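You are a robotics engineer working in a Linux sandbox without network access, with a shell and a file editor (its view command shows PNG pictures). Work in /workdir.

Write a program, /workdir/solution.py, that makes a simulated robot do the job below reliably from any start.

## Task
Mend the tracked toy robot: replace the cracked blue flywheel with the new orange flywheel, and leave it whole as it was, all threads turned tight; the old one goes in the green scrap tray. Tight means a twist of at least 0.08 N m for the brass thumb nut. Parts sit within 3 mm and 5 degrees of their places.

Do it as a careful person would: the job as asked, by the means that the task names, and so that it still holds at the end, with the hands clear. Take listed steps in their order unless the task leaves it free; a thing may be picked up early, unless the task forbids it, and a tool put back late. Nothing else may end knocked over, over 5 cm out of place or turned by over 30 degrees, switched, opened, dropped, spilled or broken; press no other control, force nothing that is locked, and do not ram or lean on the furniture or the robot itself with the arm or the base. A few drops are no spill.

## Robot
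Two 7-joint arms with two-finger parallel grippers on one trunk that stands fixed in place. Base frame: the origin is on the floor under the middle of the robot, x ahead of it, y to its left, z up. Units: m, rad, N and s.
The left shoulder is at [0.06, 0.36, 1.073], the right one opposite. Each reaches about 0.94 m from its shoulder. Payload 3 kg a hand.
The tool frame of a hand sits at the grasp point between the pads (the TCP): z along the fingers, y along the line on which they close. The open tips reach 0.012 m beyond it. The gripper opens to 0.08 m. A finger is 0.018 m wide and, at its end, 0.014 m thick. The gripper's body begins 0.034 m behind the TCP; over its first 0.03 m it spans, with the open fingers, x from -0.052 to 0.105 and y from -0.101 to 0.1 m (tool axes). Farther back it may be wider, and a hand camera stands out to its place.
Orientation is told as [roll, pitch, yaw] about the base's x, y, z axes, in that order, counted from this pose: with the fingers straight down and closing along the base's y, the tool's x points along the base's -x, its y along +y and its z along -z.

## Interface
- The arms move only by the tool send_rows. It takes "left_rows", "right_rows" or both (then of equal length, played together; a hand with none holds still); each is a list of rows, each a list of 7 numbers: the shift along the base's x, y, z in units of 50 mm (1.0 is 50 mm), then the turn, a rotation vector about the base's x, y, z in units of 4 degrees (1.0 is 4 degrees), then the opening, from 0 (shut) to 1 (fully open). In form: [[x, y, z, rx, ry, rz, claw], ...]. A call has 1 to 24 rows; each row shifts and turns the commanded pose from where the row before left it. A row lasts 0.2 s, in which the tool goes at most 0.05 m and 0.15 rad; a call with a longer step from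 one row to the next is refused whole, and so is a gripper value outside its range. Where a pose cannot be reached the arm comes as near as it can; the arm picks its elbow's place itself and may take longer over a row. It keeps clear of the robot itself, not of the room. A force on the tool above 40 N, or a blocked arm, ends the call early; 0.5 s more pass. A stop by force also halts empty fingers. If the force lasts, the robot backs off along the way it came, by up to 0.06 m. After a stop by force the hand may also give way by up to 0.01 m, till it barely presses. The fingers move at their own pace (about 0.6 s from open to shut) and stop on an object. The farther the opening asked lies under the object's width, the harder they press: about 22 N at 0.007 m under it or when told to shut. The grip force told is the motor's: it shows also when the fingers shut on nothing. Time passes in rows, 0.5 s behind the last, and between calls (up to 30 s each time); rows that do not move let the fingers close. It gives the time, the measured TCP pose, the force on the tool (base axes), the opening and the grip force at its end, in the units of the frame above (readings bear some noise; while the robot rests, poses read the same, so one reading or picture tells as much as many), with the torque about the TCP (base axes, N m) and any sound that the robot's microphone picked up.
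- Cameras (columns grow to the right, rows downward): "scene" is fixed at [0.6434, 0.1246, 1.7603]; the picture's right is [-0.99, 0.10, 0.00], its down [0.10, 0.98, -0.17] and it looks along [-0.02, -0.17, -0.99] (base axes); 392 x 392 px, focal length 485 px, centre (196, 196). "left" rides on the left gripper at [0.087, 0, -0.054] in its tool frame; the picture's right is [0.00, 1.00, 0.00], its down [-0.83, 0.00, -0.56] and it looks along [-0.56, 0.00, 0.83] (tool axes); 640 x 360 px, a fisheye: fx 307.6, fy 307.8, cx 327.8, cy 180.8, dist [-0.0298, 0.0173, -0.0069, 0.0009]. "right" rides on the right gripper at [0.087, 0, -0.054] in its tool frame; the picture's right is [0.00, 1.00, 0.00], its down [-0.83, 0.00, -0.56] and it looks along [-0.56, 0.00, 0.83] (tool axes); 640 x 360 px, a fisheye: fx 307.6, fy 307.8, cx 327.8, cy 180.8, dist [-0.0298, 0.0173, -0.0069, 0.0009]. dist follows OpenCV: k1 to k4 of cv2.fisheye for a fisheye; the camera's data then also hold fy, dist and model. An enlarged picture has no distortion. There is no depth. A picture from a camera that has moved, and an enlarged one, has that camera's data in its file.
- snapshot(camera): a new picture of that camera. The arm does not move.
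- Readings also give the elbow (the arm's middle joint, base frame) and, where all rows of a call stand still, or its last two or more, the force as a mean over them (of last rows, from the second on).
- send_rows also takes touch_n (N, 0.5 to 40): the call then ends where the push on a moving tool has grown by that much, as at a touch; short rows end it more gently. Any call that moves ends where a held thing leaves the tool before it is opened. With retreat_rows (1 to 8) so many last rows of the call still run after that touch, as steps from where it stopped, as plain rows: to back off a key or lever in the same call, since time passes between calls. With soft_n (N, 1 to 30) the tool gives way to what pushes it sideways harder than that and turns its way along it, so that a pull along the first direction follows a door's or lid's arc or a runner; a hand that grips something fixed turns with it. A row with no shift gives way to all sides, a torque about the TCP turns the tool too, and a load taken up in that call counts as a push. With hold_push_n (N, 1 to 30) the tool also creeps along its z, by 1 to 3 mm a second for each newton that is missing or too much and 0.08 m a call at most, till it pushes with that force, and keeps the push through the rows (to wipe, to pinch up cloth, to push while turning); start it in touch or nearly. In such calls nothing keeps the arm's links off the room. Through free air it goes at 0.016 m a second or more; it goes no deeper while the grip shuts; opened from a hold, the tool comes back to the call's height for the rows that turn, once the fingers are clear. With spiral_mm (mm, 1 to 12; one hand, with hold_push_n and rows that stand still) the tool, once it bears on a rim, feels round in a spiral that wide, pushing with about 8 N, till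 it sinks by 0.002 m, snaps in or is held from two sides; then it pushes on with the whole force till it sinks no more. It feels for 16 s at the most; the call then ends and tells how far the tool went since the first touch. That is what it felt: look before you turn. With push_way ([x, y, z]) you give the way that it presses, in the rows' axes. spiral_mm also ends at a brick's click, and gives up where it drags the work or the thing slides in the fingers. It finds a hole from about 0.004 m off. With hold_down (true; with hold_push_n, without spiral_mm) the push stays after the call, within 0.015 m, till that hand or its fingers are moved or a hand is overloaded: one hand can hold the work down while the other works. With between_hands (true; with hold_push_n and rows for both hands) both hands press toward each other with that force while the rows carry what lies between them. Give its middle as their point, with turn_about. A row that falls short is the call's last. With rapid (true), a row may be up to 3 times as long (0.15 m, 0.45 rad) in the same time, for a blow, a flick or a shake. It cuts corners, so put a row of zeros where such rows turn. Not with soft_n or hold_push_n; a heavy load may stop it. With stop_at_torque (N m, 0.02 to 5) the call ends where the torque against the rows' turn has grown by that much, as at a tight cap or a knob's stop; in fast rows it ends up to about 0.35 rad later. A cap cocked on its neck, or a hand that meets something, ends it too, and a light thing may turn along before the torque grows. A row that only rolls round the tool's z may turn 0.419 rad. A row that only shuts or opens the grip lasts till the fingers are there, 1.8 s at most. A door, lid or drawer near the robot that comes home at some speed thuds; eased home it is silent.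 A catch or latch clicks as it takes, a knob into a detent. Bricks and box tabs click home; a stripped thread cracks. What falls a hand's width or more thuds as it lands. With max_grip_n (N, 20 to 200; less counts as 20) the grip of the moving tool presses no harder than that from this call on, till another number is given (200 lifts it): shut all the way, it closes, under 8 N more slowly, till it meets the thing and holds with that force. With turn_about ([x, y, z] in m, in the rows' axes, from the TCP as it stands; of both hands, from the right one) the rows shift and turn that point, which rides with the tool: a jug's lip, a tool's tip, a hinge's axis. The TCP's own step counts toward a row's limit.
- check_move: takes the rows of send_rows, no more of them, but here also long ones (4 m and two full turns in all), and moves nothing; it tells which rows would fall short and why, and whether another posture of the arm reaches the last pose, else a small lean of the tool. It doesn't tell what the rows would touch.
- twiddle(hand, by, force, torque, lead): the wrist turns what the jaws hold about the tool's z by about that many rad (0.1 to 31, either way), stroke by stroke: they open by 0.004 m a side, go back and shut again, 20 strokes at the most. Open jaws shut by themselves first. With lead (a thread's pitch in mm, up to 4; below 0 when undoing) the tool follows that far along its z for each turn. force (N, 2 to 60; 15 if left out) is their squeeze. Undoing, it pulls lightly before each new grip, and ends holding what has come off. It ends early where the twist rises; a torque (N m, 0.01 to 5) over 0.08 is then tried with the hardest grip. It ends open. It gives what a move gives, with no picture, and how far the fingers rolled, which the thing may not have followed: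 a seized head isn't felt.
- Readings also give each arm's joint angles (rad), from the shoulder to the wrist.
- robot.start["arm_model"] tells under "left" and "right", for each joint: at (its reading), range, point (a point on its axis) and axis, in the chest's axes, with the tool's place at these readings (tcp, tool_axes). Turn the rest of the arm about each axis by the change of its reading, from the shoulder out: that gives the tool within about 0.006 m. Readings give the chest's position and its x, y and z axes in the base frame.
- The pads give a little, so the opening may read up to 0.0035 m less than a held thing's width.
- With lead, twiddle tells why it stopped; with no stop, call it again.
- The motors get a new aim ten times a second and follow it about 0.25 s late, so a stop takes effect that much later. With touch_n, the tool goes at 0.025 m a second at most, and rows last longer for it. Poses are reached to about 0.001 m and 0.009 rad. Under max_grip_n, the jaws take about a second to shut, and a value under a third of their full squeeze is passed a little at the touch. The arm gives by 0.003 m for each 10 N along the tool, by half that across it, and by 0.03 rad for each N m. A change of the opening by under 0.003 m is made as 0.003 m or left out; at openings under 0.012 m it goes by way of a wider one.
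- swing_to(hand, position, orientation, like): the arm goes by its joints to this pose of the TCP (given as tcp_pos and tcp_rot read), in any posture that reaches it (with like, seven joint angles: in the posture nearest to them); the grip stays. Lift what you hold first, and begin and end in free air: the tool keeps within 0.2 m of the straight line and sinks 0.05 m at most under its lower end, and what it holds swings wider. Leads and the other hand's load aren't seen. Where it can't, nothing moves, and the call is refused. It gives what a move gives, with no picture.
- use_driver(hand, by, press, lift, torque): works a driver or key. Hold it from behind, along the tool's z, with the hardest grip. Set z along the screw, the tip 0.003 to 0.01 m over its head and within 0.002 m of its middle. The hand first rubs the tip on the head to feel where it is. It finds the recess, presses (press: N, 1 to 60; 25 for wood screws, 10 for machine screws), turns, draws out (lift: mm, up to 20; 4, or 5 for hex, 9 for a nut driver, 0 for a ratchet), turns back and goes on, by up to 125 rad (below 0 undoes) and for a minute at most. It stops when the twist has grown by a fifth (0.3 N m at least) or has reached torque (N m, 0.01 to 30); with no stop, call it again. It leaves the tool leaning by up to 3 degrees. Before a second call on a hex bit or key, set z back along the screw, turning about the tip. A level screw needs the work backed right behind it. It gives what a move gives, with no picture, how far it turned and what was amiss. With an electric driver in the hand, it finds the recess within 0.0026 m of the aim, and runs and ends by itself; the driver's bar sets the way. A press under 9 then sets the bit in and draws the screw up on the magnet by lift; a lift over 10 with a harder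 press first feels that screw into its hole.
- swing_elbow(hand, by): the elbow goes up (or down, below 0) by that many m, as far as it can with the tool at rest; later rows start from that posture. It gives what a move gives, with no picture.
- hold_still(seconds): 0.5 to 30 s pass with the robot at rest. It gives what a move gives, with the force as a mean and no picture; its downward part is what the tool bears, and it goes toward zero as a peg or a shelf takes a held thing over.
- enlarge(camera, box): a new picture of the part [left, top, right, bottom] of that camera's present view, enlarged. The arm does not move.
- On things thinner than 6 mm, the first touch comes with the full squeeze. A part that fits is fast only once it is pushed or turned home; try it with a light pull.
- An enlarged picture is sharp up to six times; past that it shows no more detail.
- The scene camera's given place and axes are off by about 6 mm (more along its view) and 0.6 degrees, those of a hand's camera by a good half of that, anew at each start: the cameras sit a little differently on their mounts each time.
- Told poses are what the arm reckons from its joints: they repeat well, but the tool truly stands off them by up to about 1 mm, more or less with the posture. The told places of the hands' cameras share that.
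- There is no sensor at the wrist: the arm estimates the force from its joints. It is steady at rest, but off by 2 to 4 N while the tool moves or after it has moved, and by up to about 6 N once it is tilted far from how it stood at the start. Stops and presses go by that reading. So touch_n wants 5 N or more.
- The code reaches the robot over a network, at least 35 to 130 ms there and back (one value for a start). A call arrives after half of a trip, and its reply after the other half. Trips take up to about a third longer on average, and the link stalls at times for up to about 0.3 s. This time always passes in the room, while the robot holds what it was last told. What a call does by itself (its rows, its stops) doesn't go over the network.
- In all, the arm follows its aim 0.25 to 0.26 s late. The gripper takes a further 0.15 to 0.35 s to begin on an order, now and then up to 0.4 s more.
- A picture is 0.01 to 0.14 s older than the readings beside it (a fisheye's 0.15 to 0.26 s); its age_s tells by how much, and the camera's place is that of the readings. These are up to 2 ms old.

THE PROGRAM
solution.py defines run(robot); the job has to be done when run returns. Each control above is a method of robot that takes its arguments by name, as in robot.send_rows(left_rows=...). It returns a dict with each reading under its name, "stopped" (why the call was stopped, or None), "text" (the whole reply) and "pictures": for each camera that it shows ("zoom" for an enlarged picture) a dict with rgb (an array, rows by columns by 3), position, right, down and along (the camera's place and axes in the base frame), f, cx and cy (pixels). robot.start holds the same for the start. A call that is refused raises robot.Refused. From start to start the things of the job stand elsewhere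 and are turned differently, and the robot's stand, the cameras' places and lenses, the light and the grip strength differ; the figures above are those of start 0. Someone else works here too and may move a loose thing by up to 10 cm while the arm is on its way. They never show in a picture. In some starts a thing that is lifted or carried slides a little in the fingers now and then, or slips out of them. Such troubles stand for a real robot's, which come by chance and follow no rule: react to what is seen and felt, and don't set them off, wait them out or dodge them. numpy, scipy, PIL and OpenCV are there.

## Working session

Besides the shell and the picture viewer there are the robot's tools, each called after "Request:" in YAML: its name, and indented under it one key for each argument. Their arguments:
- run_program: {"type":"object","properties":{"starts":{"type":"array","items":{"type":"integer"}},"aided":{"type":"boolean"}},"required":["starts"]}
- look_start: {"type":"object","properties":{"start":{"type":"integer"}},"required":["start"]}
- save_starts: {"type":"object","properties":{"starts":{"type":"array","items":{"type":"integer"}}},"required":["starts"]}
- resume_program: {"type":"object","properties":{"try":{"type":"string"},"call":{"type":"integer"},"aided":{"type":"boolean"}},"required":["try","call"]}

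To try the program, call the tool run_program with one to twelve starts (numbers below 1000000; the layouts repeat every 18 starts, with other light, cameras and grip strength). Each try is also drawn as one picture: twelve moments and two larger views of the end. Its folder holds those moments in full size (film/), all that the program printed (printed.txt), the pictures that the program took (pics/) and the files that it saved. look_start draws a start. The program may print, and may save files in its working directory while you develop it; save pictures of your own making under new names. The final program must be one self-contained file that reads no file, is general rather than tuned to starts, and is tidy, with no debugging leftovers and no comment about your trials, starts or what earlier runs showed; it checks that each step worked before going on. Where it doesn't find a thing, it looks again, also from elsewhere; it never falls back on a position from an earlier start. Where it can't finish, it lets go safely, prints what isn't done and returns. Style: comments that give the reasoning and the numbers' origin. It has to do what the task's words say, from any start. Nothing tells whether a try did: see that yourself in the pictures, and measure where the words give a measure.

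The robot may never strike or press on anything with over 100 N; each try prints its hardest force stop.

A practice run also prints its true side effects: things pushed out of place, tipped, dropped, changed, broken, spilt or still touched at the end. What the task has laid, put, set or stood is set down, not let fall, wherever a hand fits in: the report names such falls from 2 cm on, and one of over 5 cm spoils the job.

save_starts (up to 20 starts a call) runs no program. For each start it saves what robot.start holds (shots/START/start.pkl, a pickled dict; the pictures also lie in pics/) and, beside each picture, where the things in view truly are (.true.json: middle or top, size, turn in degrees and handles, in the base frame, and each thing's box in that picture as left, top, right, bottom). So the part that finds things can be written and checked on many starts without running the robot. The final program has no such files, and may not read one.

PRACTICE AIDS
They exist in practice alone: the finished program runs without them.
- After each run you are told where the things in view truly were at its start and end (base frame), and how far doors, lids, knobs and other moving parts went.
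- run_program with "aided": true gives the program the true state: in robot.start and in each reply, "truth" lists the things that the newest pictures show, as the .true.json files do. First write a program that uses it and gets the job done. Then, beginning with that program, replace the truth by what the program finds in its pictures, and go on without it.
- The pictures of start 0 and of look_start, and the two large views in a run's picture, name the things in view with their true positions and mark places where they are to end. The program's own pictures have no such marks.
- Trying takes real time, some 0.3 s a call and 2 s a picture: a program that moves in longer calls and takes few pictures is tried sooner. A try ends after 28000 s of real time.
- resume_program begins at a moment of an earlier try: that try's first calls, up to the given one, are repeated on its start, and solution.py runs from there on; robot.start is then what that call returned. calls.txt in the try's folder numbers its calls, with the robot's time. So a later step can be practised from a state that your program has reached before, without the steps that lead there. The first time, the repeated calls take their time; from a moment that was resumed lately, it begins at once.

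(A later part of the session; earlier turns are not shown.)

View /workdir/dev/t.png

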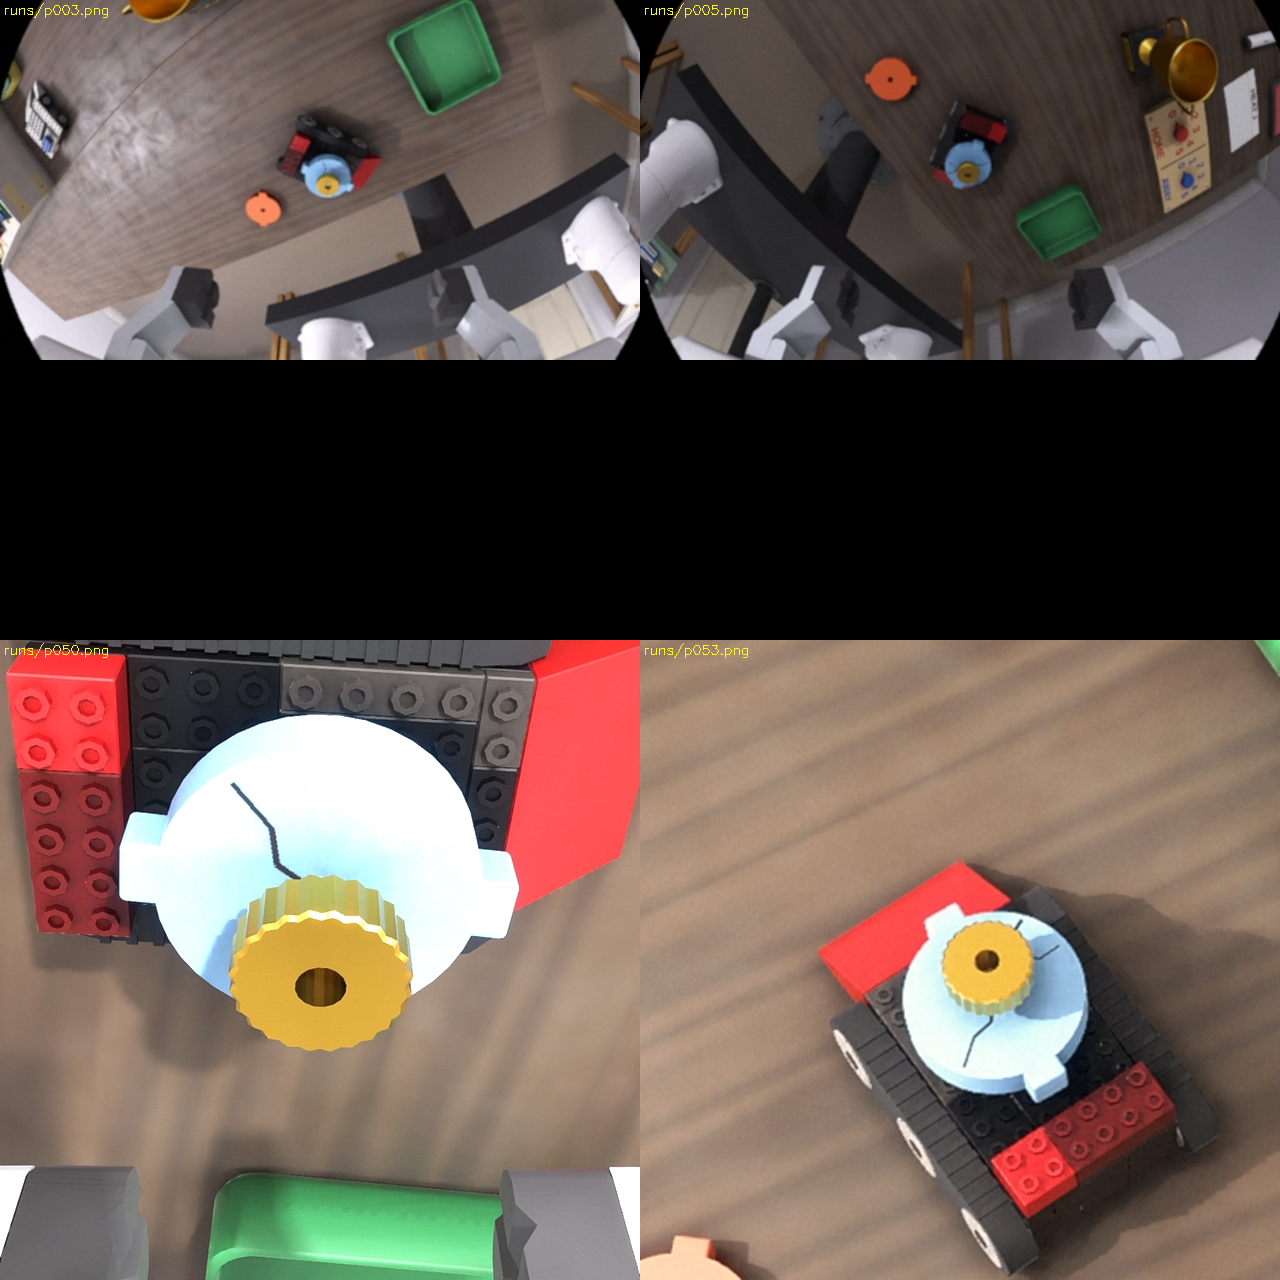

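```bash
cd /workdir; ls; wc -l src/*; cat dev/build.sh; cat dev/ed.py
```

```text
dev
pics
runs
shots
solution.py
src
start0
  115 src/a_head.py
  389 src/b_vision.py
  193 src/c_hand.py
  141 src/d_map.py
  340 src/e_job.py
  591 src/f_steps.py
 1769 total
#!/bin/bash
cd /workdir; cat src/[a-z]_*.py > solution.py; [ "$1" = final ] || cat dev/tracing.py $1 >> solution.py; python3 -c "import ast;ast.parse(open('solution.py').read())" && python3 -m pyflakes solution.py 2>/dev/null | head; wc -l solution.py
def sub(f, *pairs):
    p='/workdir/src/'+f; s=open(p).read()
    for a,b in zip(pairs[::2],pairs[1::2]):
        assert s.count(a)==1,(f,s.count(a),a)
        s=s.replace(a,b)
    open(p,'w').write(s)
```

```bash
cd /workdir; cat src/a_head.py src/b_vision.py
```

```text
"""Mend the tracked toy robot: swap its cracked flywheel for the new one.

The thumb nut is unscrewed and set aside, the old wheel goes into the scrap tray, the new wheel
goes on the stud, and the nut is screwed back on and tightened.

Everything is located by laying an edge model of it over enlarged pictures: glare can wash the
colour out of a part, but not its outline. Every step starts from a fresh look and ends with a
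check, so a part that was moved or has slipped is looked for again and the step is repeated.
"""
from collections import Counter, namedtuple
from contextlib import suppress
from functools import lru_cache, partial
from itertools import product

import cv2
import numpy as np
from scipy.ndimage import label, maximum_filter1d
from scipy.optimize import least_squares
from scipy.spatial.transform import Rotation

MM = 0.001
TURN = 2 * np.pi
UP = np.array([0.0, 0.0, 1.0])

# Sizes of the things, measured in calibrated pictures of them. A part's frame lies in the middle
# of its top face (a wheel's x along its lugs), the toy's at the tip of its stud (x toward the
# nose), the tray's in the middle of its foot.
NAME = {"nut": "thumb nut", "old": "blue flywheel", "new": "orange flywheel",
        "toy": "toy robot", "tray": "scrap tray"}
RADIUS = {"nut": 12 * MM, "old": 24 * MM, "new": 24 * MM}
HEIGHT = {"nut": 14 * MM, "old": 10 * MM, "new": 10 * MM}
SPAN = {"nut": 12 * MM, "old": 29.5 * MM, "new": 29.5 * MM, "toy": 67 * MM, "tray": 68 * MM}
RIM = {"nut": 8.4 * MM, "old": 10 * MM, "new": 10 * MM}     # the height of what the pads can hold
STUD_TIP = 67 * MM      # above the table
WHEEL_TOP = -11 * MM    # top of a seated wheel, from the stud's tip
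NUT_TOP = 3 * MM        # top of the tight nut, from the stud's tip
THREAD = 6 * MM         # the nut rises this far before it is free
LEAD = 1 * MM           # per turn
TRAY_FLOOR = 4 * MM
TRAY_RIM = 26 * MM


class Retry(Exception):
    """A step did not work out, but can be begun again."""


class Lost(Retry):
    """A step did not work out, and the things have to be looked for again first."""


def wrap(angle, period=TURN):
    return (angle + period / 2) % period - period / 2


def heading(angle):
    return np.stack([np.cos(angle), np.sin(angle), np.zeros_like(angle)], -1)


def rotation(vector):
    return Rotation.from_rotvec(vector).as_matrix()


def unit(vectors):
    return vectors / np.maximum(np.linalg.norm(vectors, axis=-1, keepdims=True), 1e-12)


def apart(a, b):
    """Horizontal distance."""
    return np.linalg.norm(np.asarray(a)[..., :2] - np.asarray(b)[..., :2], axis=-1)


class Pose:
    """A place and its axes (columns); `share` is how much of the model a picture bore out."""

    def __init__(self, at, axes=np.eye(3), share=0.0):
        self.at, self.axes, self.share = np.array(at, float), axes, share

    @property
    def yaw(self):
        return np.arctan2(self.axes[1, 0], self.axes[0, 0])

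    @property
    def tilt(self):
        return np.arccos(np.clip(self.axes[2, 2], -1, 1))

    @property
    def tumbled(self):
        return self.tilt > 0.15     # a level part is measured within 0.04 rad of level

    @property
    def inverted(self):
        return self.tilt > 2.4      # let go at this tilt, the nut settles on its head

    @property
    def upper_side(self):
        """The end of its axis that will point up once the part is let go."""
        return self.axes[:, 2] * (-1 if self.inverted else 1)

    def points(self, local):
        return self.at + np.asarray(local) @ self.axes.T

    def shifted(self, by):
        return Pose(self.at + by, self.axes)

    def carry(self, local):
        return Pose(self.points(local.at), self.axes @ local.axes)

    def relative(self, other):
        return Pose((other.at - self.at) @ self.axes, self.axes.T @ other.axes)


def upright(at, yaw=0.0):
    return Pose(at, rotation(yaw * UP))


# ---------------------------------------------------------------------------------------------
# Edge models. Each gives, for an eye in the thing's frame, the edges that can be seen from there
# as rows [point, tangent], in mm. Without `spun` they leave out what depends on the thing's yaw.

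def ring(radius, z, count):
    angles = (np.arange(count) + 0.5) * TURN / count
    return np.hstack([radius * heading(angles) + z * UP, heading(angles + TURN / 4)])


def polyline(corners, count):
    corners = np.array(corners, float)
    sides = np.diff(corners, axis=0)
    along = (np.arange(count)[:, None] + 0.5) / count
    points = (corners[:-1, None] + along * sides[:, None]).reshape(-1, 3)
    return np.hstack([points, np.repeat(unit(sides), count, 0)])


def flanks(eye, radius, low, high, count):
    """The two lines in which the eye sees the side of a cylinder end."""
    toward = np.arctan2(eye[1], eye[0])
    aside = np.arccos(min(1, radius / max(np.hypot(*eye[:2]), 1e-9)))
    return np.vstack([polyline([radius * heading(toward + side * aside) + z * UP for z in (low, high)], count)
                      for side in (1, -1)])


def unhidden(edges, eye, solids):
    """The edges that no cylinder (x of its axis, radius, low, high) hides from the eye."""
    points = edges[:, :3]
    rays = eye - points
    climb = np.where(abs(rays[:, 2]) < 1e-6, 1e-6, rays[:, 2])
    keep = np.ones(len(edges), bool)
    for x, radius, low, high in solids:
        enter, leave = np.sort([(low - points[:, 2]) / climb, (high - points[:, 2]) / climb], axis=0)
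        enter = np.maximum(enter, 0)
        start = points[:, :2] - [x, 0]
        nearest = np.clip(-(start * rays[:, :2]).sum(1) / (rays[:, :2] ** 2).sum(1), enter, leave)
        keep &= (leave <= enter) | (np.linalg.norm(start + nearest[:, None] * rays[:, :2], axis=1) > radius)
    return edges[keep]


def wheel_edges(eye, spun, covers=()):
    rims = np.vstack([ring(23.97, 0, 96), ring(23.97, -10, 64)])
    edges, solids = [ring(3.3, 0, 24)], [(0, 23.7, -9.9, -0.1), *covers]
    if spun:
        rims = rims[abs(rims[:, 1]) > 5.5]
        for end in (1, -1):
            edges += [polyline([(end * 24.2, y, 0), (end * 28.2, y, 0)], 5) for y in (-4.95, 4.95)]
            edges += [polyline([(end * 28.8, -4, z), (end * 28.8, 4, z)], 7) for z in (0, -10)]
            solids.append((end * 24, 4.6, -9.9, -0.1))
    return unhidden(np.vstack([rims, *edges]), eye, solids)


def nut_edges(eye, spun, covers=()):
    """A head with 24 teeth and a 0.6 mm chamfer, over a plain collar."""
    def rim(inset, z):
        if not spun:
            return ring(11.7 - inset, z, 48)
        k = np.arange(49)
        return polyline((np.where(k % 2, 11.42, 12) - inset)[:, None] * heading(k * TURN / 48) + z * UP, 2)

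    def facing(edges, rise):
        normals = unit(edges[:, :3] * [1, 1, 0]) + rise * UP
        return edges[(normals * (eye - edges[:, :3])).sum(1) > 0]

    edges = [rim(0.6, 0) if eye[2] > 0 else facing(rim(0.6, 0), 1),
             rim(0, -8.4) if eye[2] < -8.4 else facing(rim(0, -8.4), 0),
             ring(3.28, 0, 32), ring(3.28, -14, 32), ring(6.5, -14, 32)]
    if spun:
        edges.append(facing(rim(0, -0.6), 1))
    if abs(unit(eye)[2]) < 0.5:
        edges += [flanks(eye, 11.9, -8, -1, 8), flanks(eye, 6.5, -14, -8.4, 6)]
    return unhidden(np.vstack(edges), eye, [(0, 11.2, -8.3, -0.7), (0, 6.3, -13.9, -0.1), *covers])


def stud_edges(eye, spun, covers=()):
    """The stud, with the flat of its tip, and the two steps of the hub under it."""
    edges = np.vstack([ring(2, 0, 24), flanks(eye, 3, -20, -2, 30), ring(7.98, -21, 48),
                       flanks(eye, 7.98, -28, -22, 4), ring(11.9, -29.4, 32)])
    return unhidden(edges, eye, [(0, 2.9, -21, -1), (0, 7.8, -29.4, -21.1), *covers])


def toy_edges(eye, spun, covers=()):
    """The red parts, which tell the toy's heading: the nose wedge and the bricks at the rear."""
    ridge, lip = np.array([32, 0, -38.3]), np.array([62, 0, -63.1])
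    side = np.array([0, 24, 0])
    wedge = [ridge - side, ridge + side]
    if (eye - ridge) @ np.cross(lip - ridge, side) > 0:
        wedge += [lip + side, lip - side, ridge - side]
    bricks = [(x, y, -29.5) for x, y in ((-47.8, -24), (-47.8, 24), (-31.9, 24), (-31.9, -24), (-47.8, -24))]
    return unhidden(np.vstack([polyline(wedge, 24), polyline(bricks, 18)]), eye, [(0, 12, -41, -29), *covers])


def tray_edges(eye, spun, covers=()):
    """The outline: on each side the rim or the foot, whichever the eye sees farther out."""
    edges = []
    for k in range(4):
        out, side = heading(k * TURN / 4), heading((k + 1) * TURN / 4)
        z = 25 if eye @ out < 49.8 else 4
        edges.append(polyline([49.8 * out + z * UP + end * side for end in (-38, 38)], 40))
    return np.vstack(edges)


class Model(namedtuple("Model", "edges period size tolerance covers", defaults=[()])):
    """An edge model, the period of its symmetry, its radius, how far its edges may be from the true
    ones, and the cylinders that stand in front of it."""

    def covered(self, covers):
        return self._replace(covers=covers)

    def seen(self, pose, view, spun=True):
        edges = self.edges((view.eye - pose.at) @ pose.axes / MM, spun, self.covers)
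        return pose.points(MM * edges[:, :3]), edges[:, 3:] @ pose.axes.T


WHEEL = Model(wheel_edges, TURN / 2, 24 * MM, 0.2 * MM)
STUD = Model(stud_edges, 0, 12 * MM, 0.1 * MM)
MODEL = {"old": WHEEL, "new": WHEEL,
         "nut": Model(nut_edges, TURN / 24, 12 * MM, 0.1 * MM),
         "toy": Model(toy_edges, TURN, 50 * MM, 0.4 * MM),
         "tray": Model(tray_edges, TURN / 4, 50 * MM, 1.2 * MM)}


# ---------------------------------------------------------------------------------------------
# Pictures

class View:
    """A picture and its camera. `fix` corrects the told camera: a shift and a turn in its own axes."""

    def __init__(self, picture, fix, blocked=None):
        self.picture, self.fix, self.rgb = picture, fix, picture["rgb"]
        told = np.array([picture["right"], picture["down"], picture["along"]], float)
        self.eye = np.array(picture["position"]) + fix[:3] @ told
        self.axes = rotation(fix[3:]).T @ told
        self.focal = np.array([picture["f"], picture.get("fy") or picture["f"]])
        self.centre = np.array([picture["cx"], picture["cy"]]) - 0.5    # to whole-numbered pixel middles
        self.dist = picture.get("dist")
        self.size = np.array(self.rgb.shape[1::-1])
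        self.blocked = np.zeros(self.rgb.shape[:2], np.uint8) if blocked is None else blocked
        self.fields = {}

    def project(self, points):
        local = (points - self.eye) @ self.axes.T
        if self.dist is None:
            return local[..., :2] / np.maximum(local[..., 2:], 1e-4) * self.focal + self.centre
        angle = np.arctan2(np.linalg.norm(local[..., :2], axis=-1, keepdims=True), local[..., 2:])
        bent = angle * np.polyval([*self.dist[::-1], 1], np.minimum(angle, 1.3) ** 2)
        return unit(local[..., :2]) * bent * self.focal + self.centre

    def pixels_per_metre(self, point):
        return self.focal[0] / np.linalg.norm(point - self.eye)

    def sample(self, image, pixels):
        index = np.clip(pixels + 0.5, 0, self.size - 1).astype(int)
        return image[index[..., 1], index[..., 0]]

    def shows(self, pixels):
        return ((pixels > 2) & (pixels < self.size - 3)).all(-1) & (self.sample(self.blocked, pixels) == 0)

    def at_height(self, point, z):
        """Where the line of sight through the point is at this height."""
        return self.eye + (point - self.eye) * (z - self.eye[2]) / (point[2] - self.eye[2])

    def block(self, corners):
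        """Leave out what a convex body with these corners covers."""
        outline = np.clip(self.project(corners), -5000, 5000).astype(np.int32)
        cv2.fillConvexPoly(self.blocked, cv2.convexHull(outline), 1)

    def edge_normals(self, points, tangents):
        pixels = self.project(points)
        along = unit(self.project(points + 0.1 * MM * tangents) - pixels)
        return pixels, np.stack([-along[..., 1], along[..., 0]], -1)

    def tints(self):
        """Log red/green, log green/blue and log brightness, each counted from the picture's median.
        The table fills most of any picture, so this takes out the light and the colour cast."""
        logs = np.log(self.rgb.astype(np.float32) + 8)
        tints = np.dstack([logs[..., 0] - logs[..., 1], logs[..., 1] - logs[..., 2], logs.mean(2)])
        return tints - np.median(tints[(self.rgb.max(2) > 35) & (self.blocked == 0)], axis=0)

    def green(self):
        """The same view with only the tray's colour left, so that only its outline makes edges."""
        red, green, blue = np.moveaxis(cv2.GaussianBlur(self.rgb, (0, 0), 1).astype(np.float32) + 8, 2, 0)
        mask = 200 * ((green > 1.12 * red) & (green > 1.1 * blue)).astype(np.uint8)
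        return View({**self.picture, "rgb": np.dstack([mask] * 3)}, self.fix, self.blocked)

    def field(self, slack):
        slack = max(1, round(slack))
        if slack not in self.fields:
            self.fields[slack] = direction_field(self.rgb, slack)
        return self.fields[slack]


def direction_field(rgb, slack):
    """The edge direction at each pixel as (cos, sin) of twice its angle, spread over `slack` pixels.
    Contrast above the grain (about 5 grey levels) counts fully, so faint and strong edges weigh alike."""
    blur = max(0.8, 0.35 * slack)
    image = cv2.GaussianBlur(rgb.astype(np.float32), (0, 0), blur)
    gx, gy = (cv2.Sobel(image, -1, *order, scale=1 / 8) for order in ((1, 0), (0, 1)))
    xx, yy, xy = (gx * gx).sum(2), (gy * gy).sum(2), (gx * gy).sum(2)
    field = np.dstack([xx - yy, 2 * xy]) / (xx + yy + (5 / blur) ** 2)[..., None]
    return cv2.GaussianBlur(field, (0, 0), 0.3 * slack)


def agreement(view, points, tangents, slack):
    """How well the picture's edges run along the model's (1 at best), within `slack` metres."""
    pixels, normals = view.edge_normals(points, tangents)
    field = view.sample(view.field(slack * view.pixels_per_metre(points.reshape(-1, 3).mean(0))), pixels)
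    nx, ny = normals[..., 0], normals[..., 1]
    shown = view.shows(pixels)
    total = (shown * (field[..., 0] * (nx * nx - ny * ny) + field[..., 1] * 2 * nx * ny)).sum(-1)
    return total / np.maximum(shown.sum(-1), 0.7 * shown.shape[-1])


def best_shift(view, model, guess, reach, depth, step, spun=False):
    """Try every place within `reach` across the line of sight and `depth` along it."""
    sight = guess.at - view.eye
    across = unit(np.cross(sight, view.axes[1]))
    steps = np.arange(-round(reach / step), round(reach / step) + 1) * step
    # One step in depth changes the thing's apparent size by one step across.
    stride = np.linalg.norm(sight) * step / model.size
    depths = np.arange(-round(depth / stride), round(depth / stride) + 1) * stride
    grid = np.array([(a, b, d) for a in steps for b in steps for d in depths if np.hypot(a, b) < reach + step])
    shifts = grid @ [across, unit(np.cross(sight, across)), unit(sight)]
    points, tangents = model.seen(guess, view, spun)
    scores = agreement(view, points[::2] + shifts[:, None], tangents[::2], step)
    return Pose(guess.at + shifts[scores.argmax()], guess.axes, scores.max())


def best_spin(view, model, guess):
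    """Try the turns about the thing's axis, in steps that move its rim by a fraction of its features."""
    step = min(model.period / 12, 1 * MM / model.size)
    angles = np.arange(-model.period / 2, model.period / 2, step)
    poses = [Pose(guess.at, guess.axes @ rotation(angle * UP)) for angle in angles]
    return max(poses, key=lambda pose: agreement(view, *model.seen(pose, view), step * model.size))


def nearest_edges(image, pixels, normals, reach):
    """Along each normal, the offset (to a fraction of a pixel) and the weight of the likeliest edge."""
    offsets = np.arange(-reach - 1, reach + 1.01, 0.5)
    lines = (pixels[:, None] + offsets[:, None] * normals[:, None]).astype(np.float32)
    profile = cv2.remap(image, lines[..., 0], lines[..., 1], cv2.INTER_CUBIC, borderMode=cv2.BORDER_REPLICATE)
    slope = np.linalg.norm(profile[:, 2:] - profile[:, :-2], axis=2)
    before, here, after, offsets = slope[:, :-2], slope[:, 1:-1], slope[:, 2:], offsets[2:-2]
    peaks = (here >= before) & (here > after)
    best = np.arange(len(pixels)), (peaks * np.sqrt(here) * np.exp(-0.5 * (offsets / reach) ** 2)).argmax(1)
    before, here, after = before[best], here[best], after[best]
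    fraction = np.clip((before - after) / np.minimum(before - 2 * here + after, -1e-6), -2, 2) / 4
    return offsets[best[1]] + fraction, peaks[best] * here ** 2 / (here ** 2 + 9)


def refine(view, model, guess, give, reaches, spun=True):
    """Pull the model onto the edges, looking for them within each of `reaches` (mm) in turn.
    `give` is how far the guess may be off: three shifts in base axes and three turns in its own."""
    image = cv2.GaussianBlur(view.rgb.astype(np.float32), (0, 0), 1)
    per_mm = view.pixels_per_metre(guess.at) * MM
    stiffness = np.array(give, float) ** -2
    change, pose = np.zeros(6), guess

    def changed(by):
        return Pose(guess.at + by[:3], guess.axes @ rotation(by[3:]))

    for reach in np.maximum(1.5, per_mm * np.array(reaches)):
        points, tangents = model.seen(pose, view, spun)
        pixels, normals = view.edge_normals(points, tangents)
        shown = view.shows(pixels)
        if shown.sum() < 20:
            return Pose(guess.at, guess.axes)
        pixels, normals, local = pixels[shown], normals[shown], (points[shown] - pose.at) @ pose.axes
        offsets, weights = nearest_edges(image, pixels, normals, reach)

        def misses(by):
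            return ((view.project(changed(by).points(local)) - pixels) * normals).sum(1) - offsets

        for _ in range(4):
            miss = misses(change)
            slopes = np.array([misses(change + 1e-6 * axis) - miss for axis in np.eye(6)]) / 1e-6
            trust = weights / (1 + (miss / (0.3 * reach)) ** 2) ** 2 / (0.6 * reach) ** 2
            change = change - np.linalg.solve((slopes * trust) @ slopes.T + np.diag(stiffness),
                                              (slopes * trust) @ miss + stiffness * change)
        pose = changed(change)
    met = abs(misses(change)) < max(0.8, model.tolerance / MM * per_mm)
    pose.share = (weights * met).sum() / max(len(met), 0.5 * len(points))
    return pose


def fit(view, model, guess, reach, depth, lean=0.05):
    """The pose of a round thing near the guess. Its tilt may differ from the guess's by about `lean`."""
    step = max(model.size / 24, reach / 22)
    loose = [max(5 * MM, depth / 2)] * 3 + [lean, lean]
    reaches = np.array([1, 0.6, 0.4, 0.3, 0.3]) * (0.8 if model.size > 20 * MM else 0.5)
    poses = []
    # A chamfer's bright edge can pass for the rim at another distance, so a doubtful fit is made
    # once more, beginning at the distance expected.
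    for depths in (depth, 0):
        pose = best_shift(view, model, guess, reach, depths, step)
        pose = refine(view, model, pose, loose + [0.001], (1.4 * step / MM, 0.7 * step / MM), spun=False)
        if model.period:
            pose = best_spin(view, model, pose)
        poses.append(refine(view, model, pose, loose + [0.2 if model.period else 0.001], reaches))
        if poses[0].share > 0.8:
            break
    return max(poses, key=lambda pose: pose.share)


def fit_tumbled(view, kind, middle, reach, depth):
    """The pose of a part that may lie any way up: try attitudes 18 degrees apart and fit the best few.
    A wheel is the same from both sides."""
    model, found = MODEL[kind], []
    for tilt in np.arange(11 if kind == "nut" else 6) * TURN / 20:
        for way in np.linspace(0, TURN, max(1, round(20 * np.sin(tilt))), endpoint=False):
            axes = rotation(tilt * heading(way))
            guess = Pose(middle + HEIGHT[kind] / 2 * axes[:, 2], axes)
            found.append(best_shift(view, model, guess, reach, depth, model.size / 9))
    found.sort(key=lambda pose: -pose.share)
    return max((fit(view, model, pose, 3 * MM, min(depth, 20 * MM), lean=0.2) for pose in found[:5]),
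               key=lambda pose: pose.share)


def fit_flat(view, model, guess, reach, spin):
    """The pose of the toy or the tray, which stand level at a known height."""
    step = max(1.5 * MM, reach / 8)
    turns = np.arange(-round(spin * model.size / step), round(spin * model.size / step) + 1) * step / model.size
    pose = max((best_shift(view, model, upright(guess.at, guess.yaw + turn), reach, 0, step, True)
                for turn in turns), key=lambda found: found.share)
    pose.at = view.at_height(pose.at, guess.at[2])
    give = [max(reach, 0.3 * MM)] * 2 + [0.5 * MM, 0.001, 0.001, 0.2]
    return refine(view, model, pose, give, (1.5 * step / MM, 2, 1.2, 1))


def colour_fits(view, kind, pose):
    """Whether a part has its colour. Side and bore are included: they keep it best when the top glares.
    In all lights, log red/blue is under 0.05 on most of the blue wheel and over 0.2 on the others."""
    body = np.vstack([ring(share * RADIUS[kind], -drop * HEIGHT[kind], 24)[:, :3]
                      for share, drop in ((0.08, 0), (0.7, 0), (0.9, 0), (0.97, 0.3), (0.97, 0.5))])
    red, _, blue = view.sample(view.rgb, view.project(pose.points(body))).astype(float).T + 8
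    return (np.median(np.log(red / blue)) < 0.13) == (kind == "old")


def candidates(view, kind, level, count):
    """The likeliest places of a thing in a wide picture, from a plan of it drawn at that level."""
    cell = 1.5 * MM
    plan = np.stack(np.broadcast_arrays(np.arange(0.3, 1.2, cell), np.arange(-0.6, 0.7, cell)[:, None], level), -1)
    pixels = view.project(plan).astype(np.float32)
    steep = apart(plan, view.eye) < 1.5 * (view.eye[2] - level)     # seen any flatter, all shapes are alike
    shown = cv2.erode((view.shows(pixels) & steep).astype(np.uint8), np.ones((3, 3))).astype(np.float32)

    def drawn(image):
        return cv2.remap(image, pixels[..., 0], pixels[..., 1], cv2.INTER_LINEAR, borderMode=cv2.BORDER_REPLICATE)

    def mean_over(image, mask):
        return cv2.filter2D(image * shown, -1, (mask / abs(mask).sum()).astype(np.float32))

    redness, warmth, light = np.moveaxis(drawn(view.tints()), 2, 0)
    side = np.arange(-round(1.2 * SPAN[kind] / cell), round(1.2 * SPAN[kind] / cell) + 1) * cell / MM
    x, y = np.meshgrid(side, side)
    if kind in RADIUS:
        # A round outline, with more of the part's colour inside it than round it. The orange top
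        # can be as pale as the table, but is then brighter.
        colour = np.clip({"old": -(redness + warmth) / 0.6, "nut": warmth / 0.6,
                          "new": np.minimum(redness / 0.15 + 1, redness / 0.5 + light / 0.5)}[kind], 0, 1)
        away, angle = np.hypot(x, y) * MM / RADIUS[kind], 2 * np.arctan2(y, x)
        outline = np.exp(-0.5 * ((away - 1) * RADIUS[kind] / cell) ** 2)
        field = direction_field(drawn(view.rgb), 1)
        scores = (mean_over(field[..., 0], outline * np.cos(angle)) + mean_over(field[..., 1], outline * np.sin(angle))
                  + mean_over(colour, (away > 0.5) & (away < 0.9)) - mean_over(colour, (away > 1.2) & (away < 1.45)))
        yaws = np.zeros_like(scores)
    else:
        colour = np.clip(redness / 0.5 - 0.6 if kind == "toy" else np.minimum(-redness / 0.2 - 1, warmth / 0.1), 0, 1)
        turns, sheets = np.arange(0, MODEL[kind].period, TURN / 36), []
        for turn in turns:
            u, v = x * np.cos(turn) + y * np.sin(turn), y * np.cos(turn) - x * np.sin(turn)
            if kind == "toy":
                patches = (abs(v) < 24) & ((abs(u - 47) < 15) | (abs(u + 40) < 8))
                rest = (abs(v) < 36) & (abs(u - 7) < 66) & ~patches & (np.hypot(u, v) > 34)
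            else:
                edge = np.maximum(abs(u), abs(v))
                patches, rest = (edge > 35) & (edge < 49), (edge > 53) & (edge < 62)
            sheets.append(mean_over(colour, patches) - mean_over(colour, rest))
        scores, yaws = np.max(sheets, 0), turns[np.argmax(sheets, 0)]
    found = []
    for _ in range(count):
        best = np.unravel_index(scores.argmax(), scores.shape)
        if scores[best] < 0.25:
            break
        found.append(upright(plan[best], yaws[best]))
        scores[apart(plan, plan[best]) < SPAN[kind]] = 0
    return found
```

```bash
cd /workdir; cat src/c_hand.py src/d_map.py
```

```text
# ---------------------------------------------------------------------------------------------
# Cameras and hands

FINGERS_DOWN = np.diag([-1.0, 1.0, -1.0])   # the tool's axes at zero roll, pitch and yaw
TIP = 12 * MM           # the fingertips, beyond the TCP
PAD = 9 * MM            # half a finger's width
LEANS = (-0.25, 0, 0.2, 0.35, 0.5, 0.65)    # pitches; beyond them the gripper's body would meet the table
TOUCH = 8               # N; twice the error of the force reading while the arm moves


def tool_axes(angles):
    return Rotation.from_euler("xyz", angles).as_matrix() @ FINGERS_DOWN


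def box(xs, ys, zs):
    return np.array([(x, y, z) for x in xs for y in ys for z in zs], float)


def finger(side, gap):
    """Points round one finger in the tool frame: the pad, and the shank that widens toward the palm."""
    section = ((0, TIP), (7 * MM, TIP), (14 * MM, TIP), (14 * MM, -5 * MM), (0, -10 * MM), (24 * MM, -22 * MM))
    return np.array([(x, side * (gap / 2 + y), z) for x in (-PAD, 0, PAD) for y, z in section])


# The underside of the gripper's body: the rail that the fingers run on, and the camera's bracket across it.
PALM = np.vstack([box(np.linspace(-0.03, 0.03, 7), np.linspace(-0.101, 0.101, 21), [-0.034]),
                  box(np.linspace(-0.052, 0.105, 17), np.linspace(-0.025, 0.025, 6), [-0.034])])


class Camera:
    """Takes pictures, and keeps the correction of the place that the camera is told to have."""

    def __init__(self, robot, name):
        self.robot, self.name = robot, name
        self.first = robot.start["pictures"][name]
        self.fix = np.zeros(6)

    def told(self):
        return self.first

    def view(self, picture):
        return View(picture, self.fix)

    def shift(self, by):
        """Take the camera to stand this much (in base axes) from where it was thought to."""
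        self.fix = self.fix + np.r_[View(self.told(), self.fix).axes @ by, 0, 0, 0]

    def wide(self):
        return self.view(self.robot.snapshot(camera=self.name)["pictures"][self.name])

    def close(self, point, half):
        """An enlarged picture of what lies within `half` of the point, or None if that is out of view."""
        now = View(self.told(), self.fix)
        middle = now.project(point)
        if not now.shows(middle):
            return None
        # More than a sixfold enlargement shows no more detail.
        half = np.clip(half * now.pixels_per_metre(point), now.size[0] / 12, now.size[1] / 2 - 1)
        middle = np.clip(middle, half, now.size - half)
        corners = [int(value) for value in (*(middle - half), *(middle + half))]
        return self.view(self.robot.enlarge(camera=self.name, box=corners)["pictures"]["zoom"])


class Hand(Camera):
    """An arm with its camera. `aim` is the commanded x, y, z, roll, pitch, yaw and opening."""

    def __init__(self, robot, name):
        super().__init__(robot, name)
        self.reply = robot.start
        self.side = 1 if name == "left" else -1
        chest = Pose(robot.start["chest position"], np.array(robot.start["chest axes"]).T)
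        self.shoulder = chest.points([0.06, 0.36 * self.side, 0])
        self.home = chest.points([0.40, 0.42 * self.side, 0.03])    # clear of the table and the other arm
        camera_axes = np.array([self.first["right"], self.first["down"], self.first["along"]]).T
        self.mount = self.pose.relative(Pose(self.first["position"], camera_axes))
        self.aim = np.array([*self.read("tcp_pos"), *self.read("tcp_rot"), self.read("finger_gap")])
        self.calibrated = self.parked = False
        self.load = None    # the kind of part in the fingers
        self.held = None    # its pose in the tool frame
        self.width = None   # its width between the pads
        self.doubts = 0     # searches made since it was taken

    def read(self, what):
        return np.array(self.reply[f"{self.name}_{what}"], float)

    @property
    def pose(self):
        return Pose(self.read("tcp_pos"), tool_axes(self.read("tcp_rot")))

    def told(self):
        camera = self.pose.carry(self.mount)
        return {**self.first, "position": camera.at, **dict(zip(("right", "down", "along"), camera.axes.T))}

    def view(self, picture):
        view = super().view(picture)
        for side in (1, -1):
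            view.block(self.pose.points(finger(side, self.read("finger_gap"))))
        return view

    def outline(self, gap):
        return np.vstack([finger(1, gap), finger(-1, gap), PALM])

    def yaw_range(self, point):
        """What the last joint's range leaves of the yaw, with 0.2 rad in hand at both ends."""
        bearing = np.arctan2(*(point - self.shoulder)[1::-1])
        return np.sort(bearing + self.side * np.array([-3.45, 1.75]))

    def spare_reach(self, at, axes):
        """From the arm model: the wrist lies 0.207 m behind the TCP and 0.088 m aside, toward the
        shoulder, and can be 0.719 m from the shoulder at the most."""
        along = axes[..., 2]
        wrist = at - 0.207 * along - self.shoulder
        ahead = (wrist * along).sum(-1)
        return 0.719 - np.hypot(ahead, np.linalg.norm(wrist - ahead[..., None] * along, axis=-1) - 0.088)

    def within_reach(self, at, angles):
        """The place, drawn toward the shoulder if the arm is too short for it."""
        while self.spare_reach(at, tool_axes(angles)) < 5 * MM and apart(at, self.shoulder) > 0.3:
            at = at + 2 * MM * unit((self.shoulder - at) * [1, 1, 0])
        return at

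    def follow(self, waypoints, step=40 * MM, **stops):
        """Go through these aims in rows of at most `step`. False if the move ended early."""
        aims, self.parked = [self.aim], False
        for goal in np.array(waypoints, float):
            change = goal - aims[-1]
            # A row may turn 0.15 rad, or 0.419 rad if it only rolls round the tool's z.
            only_rolls = not change[:5].any() and not goal[3:5].any()
            count = max(np.linalg.norm(change[:3]) / step, abs(change[3:6]).sum() / (0.4 if only_rolls else 0.14))
            leg = np.linspace(aims[-1], goal, max(1, int(np.ceil(count))) + 1)[1:]
            leg[:, 6] = goal[6]
            aims += list(leg)
        for first in range(0, len(aims) - 1, 24):
            part = np.array(aims[first:first + 25])
            turns = Rotation.from_euler("xyz", part[:, 3:6])
            rows = np.hstack([np.diff(part[:, :3], axis=0) / 0.05,
                              (turns[1:] * turns[:-1].inv()).as_rotvec(degrees=True) / 4,
                              np.clip(part[1:, 6:] / 0.08, 0, 1)])
            self.reply = self.robot.send_rows(**{f"{self.name}_rows": rows.tolist()}, **stops)
            self.aim = part[-1].copy()
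            if self.reply["stopped"] or np.linalg.norm(self.pose.at - self.aim[:3]) > 15 * MM:
                angles = self.read("tcp_rot")
                nearest = part[np.linalg.norm(part[:, :3] - self.pose.at, axis=1).argmin(), 5]
                angles[2] = nearest + wrap(angles[2] - nearest)
                self.aim = np.array([*self.pose.at, *angles, self.aim[6]])
                return False
        return True

    def changed(self, at=None, angles=None, gap=None):
        aim = self.aim.copy()
        for index, value in ((slice(0, 3), at), (slice(3, 6), angles), (6, gap)):
            if value is not None:
                aim[index] = value
        return aim

    def move(self, at=None, angles=None, gap=None, **options):
        return self.follow([self.changed(at, angles, gap)], **options)

    def rise(self, by, **options):
        return self.move(self.aim[:3] + by * UP, **options)

    def settle(self, at, angles):
        """Go there and take out the error of up to 1 mm with which a pose is reached."""
        self.follow([self.changed(at, angles)] * 2, step=10 * MM)
        for _ in range(4):
            error = at - self.pose.at
            if np.linalg.norm(error[:2]) < 0.3 * MM or np.linalg.norm(error) > 5 * MM:
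                break
            self.follow([self.changed(self.aim[:3] + error)] * 2)

    def grips(self, width):
        """The pads give, so the opening may read 3.5 mm under the width."""
        return -5 * MM < self.read("finger_gap") - width < 2.5 * MM


def grip_on(depth, pitch=0.0):
    """The pose, in the tool frame, of a level part whose top is `depth` above the pads' lowest corner.
    The more the hand leans, the nearer to that corner the part is taken, so that enough pad is on it."""
    axes = tool_axes([0, pitch, 0]).T
    aside = -0.01 * pitch
    below_top = depth - (PAD - abs(aside)) * abs(np.sin(pitch))
    return Pose([aside, 0, TIP] + below_top * axes[:, 2], axes)


def levelling(held, top, yaw):
    """The hand's places and angles at which a part held like this is level, or as nearly level as
    the hand can lean, with its top at `top`."""
    x, y, z = Pose(held.at, FINGERS_DOWN @ held.axes).upper_side
    pitch = np.clip(-np.arctan2(x, z), LEANS[0] - 0.05, LEANS[-1] + 0.05)
    angles = np.stack(np.broadcast_arrays(np.arctan2(y, max(z, 0.5)), pitch, yaw), -1)
    return top - tool_axes(angles) @ held.at, angles


# ---------------------------------------------------------------------------------------------
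# What is in the way

def solids(kind, pose):
    """The corners of convex bodies that enclose a thing."""
    def drum(radius, low, high):
        return np.vstack([ring(radius, z, 16)[:, :3] for z in (low, high)])

    if kind == "toy":
        bodies = [box((-54, 63), (-35, 35), (-67, -27)), drum(12, -30, -21), drum(3, -21, 0)]
    elif kind == "tray":
        bodies = [box((-50, 50), (46, 50), (0, 26)) @ rotation(k * TURN / 4 * UP) for k in range(4)]
    elif kind == "nut":
        bodies = [drum(12, -8.4, 0), drum(6.5, -14, -8.4)]
    else:
        bodies = [drum(24, -10, 0), box((-29, 29), (-5, 5), (-10, 0))]
    return [pose.points(MM * body) for body in bodies]


def lowest(kind, pose):
    return np.vstack(solids(kind, pose))[:, 2].min()


def grip_point(kind, pose):
    """Where the top of a level part would be that is gripped at the same place as this one: the pads
    reach 5 mm below the middle of a tumbled part's rim, but stay 2.5 mm above what it lies on."""
    if not pose.tumbled:
        return pose.at
    middle = pose.points(-RIM[kind] / 2 * UP)
    tips = max(middle[2] - 5 * MM, lowest(kind, pose) + 2.5 * MM)
    return np.array([*middle[:2], tips + HEIGHT[kind] - 2.5 * MM])


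def disc(radius):
    return cv2.getStructuringElement(cv2.MORPH_ELLIPSE, (2 * radius + 1, 2 * radius + 1))


class Clutter:
    """The space over the table that no picture has shown to be empty: other people's things, and
    what lies hidden behind them. A line of sight that ends on bare table is empty all the way."""

    CELL, LAYER = 4 * MM, 8 * MM

    def __init__(self, middle):
        self.solid = np.ones((24, 200, 200), bool)      # layer, y, x: 0.2 m high and 0.8 m wide
        self.corner = middle[:2] - 100 * self.CELL

    def carve(self, view, where, table):
        # The table's colour is taken from all round the toy. Shadow and glare change its
        # brightness and wash it out a little; the floor beyond its edge is much the same colour.
        tints = cv2.GaussianBlur(view.tints(), (0, 0), 1)
        pixels = view.project(np.vstack([ring(radius, 0, 60)[:, :3] for radius in (0.08, 0.1, 0.12)])
                              + [*where["toy"].at[:2], table])
        pixels = pixels[view.shows(pixels)]
        if len(pixels) < 30:
            return
        redness, warmth, light = np.moveaxis(tints - np.median(view.sample(tints, pixels), axis=0), 2, 0)
        bare = (abs(redness) < 0.17) & (warmth > -0.17) & (warmth < 0.22) & (light > -1) & (light < 0.5)
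        # The things of the job are accounted for by their own shapes, wherever they are by then.
        known = View(view.picture, view.fix)
        for kind, pose in where.items():
            corners = np.vstack(solids(kind, pose))
            known.block(corners + 7 * MM * unit(corners - corners.mean(0)))
        # Bare table counts only a little way in from its border, so that thin things are kept.
        bare = (bare | (known.blocked > 0)) & (view.rgb.max(2) > 0)
        bare = cv2.erode(bare.astype(np.uint8), disc(2 if view.dist is None else 3))
        bare[cv2.dilate(view.blocked, disc(12)) > 0] = 0
        layer, row, column = self.solid.nonzero()
        pixels = view.project(np.stack([self.corner[0] + (column + 0.5) * self.CELL,
                                        self.corner[1] + (row + 0.5) * self.CELL,
                                        table + (layer + 1) * self.LAYER], -1))
        self.solid[layer, row, column] = ~(view.shows(pixels) & (view.sample(bare, pixels) > 0))

    def height_map(self):
        """Nothing floats: a cell counts only if it overhangs the layer below by 45 degrees at the
        most, and any lower layer by 40 mm."""
        below = self.solid[0].astype(np.uint8)
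        heights, carried = 1.5 * self.LAYER * below.astype(np.float32), np.ones_like(below)
        for layer in range(1, len(self.solid)):
            carried &= cv2.dilate(below, disc(10))
            below = self.solid[layer] & carried & cv2.dilate(below, disc(2))
            heights[below > 0] = (layer + 1.5) * self.LAYER
        return heights


class Terrain:
    """The height of everything on the table, cell by cell."""

    CELL = 2 * MM
    MARGINS = np.array([3, 6, 10, 16, 24]) * MM

    def __init__(self, clutter, where, table):
        self.corner, self.table, self.grown = clutter.corner, table, {}
        self.heights = np.kron(clutter.height_map(), np.ones((round(clutter.CELL / self.CELL),) * 2, np.float32))
        for kind, pose in where.items():
            for corners in solids(kind, pose):
                body = np.zeros_like(self.heights)
                outline = cv2.convexHull(((corners[:, :2] - self.corner) / self.CELL).astype(np.int32))
                cv2.fillConvexPoly(body, outline, float(corners[:, 2].max() - table))
                self.heights = np.maximum(self.heights, body)

    def top(self, points, margin):
        """The height that clears everything within `margin` of each point. Heights are known better
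        than outlines, so 0.6 of the margin is kept above things, and none above the bare table."""
        if margin not in self.grown:
            grown = cv2.dilate(self.heights, disc(int(np.ceil(margin / self.CELL))))
            self.grown[margin] = self.table + grown + 0.6 * margin * (grown > 0)
        index = np.clip((points[..., :2] - self.corner) / self.CELL, 0, len(self.heights) - 1).astype(int)
        return self.grown[margin][index[..., 1], index[..., 0]]

    def shortfall(self, outline, at, axes, margin):
        """For each pose, how far the outline has to rise to be clear."""
        points = at[..., None, :] + outline @ np.swapaxes(axes, -1, -2)
        return (self.top(points, margin) - points[..., 2]).max(-1)

    def room(self, outline, at, axes):
        """For each pose, how many of the margins it keeps; 0 if it may collide."""
        return sum(self.shortfall(outline, at, axes, margin) <= 0 for margin in self.MARGINS)


@lru_cache(maxsize=4)
def terrain_of(clutter, cells_left, things, table):
    return Terrain(clutter, dict(things), table)


STEPS = np.radians(np.arange(-450, 451, 5))     # the yaws that are tried, from wherever they are counted


def rate(hand, held, top, yaws, gap, terrain):
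    """How good each yaw of the hand is for taking or leaving a part there; -inf where it is unfit."""
    at, angles = levelling(held, top, yaws)
    axes = tool_axes(angles)
    low, high = hand.yaw_range(top)
    spare = np.minimum(hand.spare_reach(at, axes), hand.spare_reach(at + 0.06 * UP, axes))
    usable = (spare > 4 * MM) & (yaws >= low) & (yaws <= high)
    room = np.zeros(len(yaws))
    room[usable] = terrain.room(hand.outline(gap), at[usable], axes[usable])
    score = np.log(np.maximum(room, 1)) + 10 * np.minimum(spare, 0.04) - 0.02 * abs(yaws - (low + high) / 2)
    return np.where(room > 0, score, -np.inf)
```

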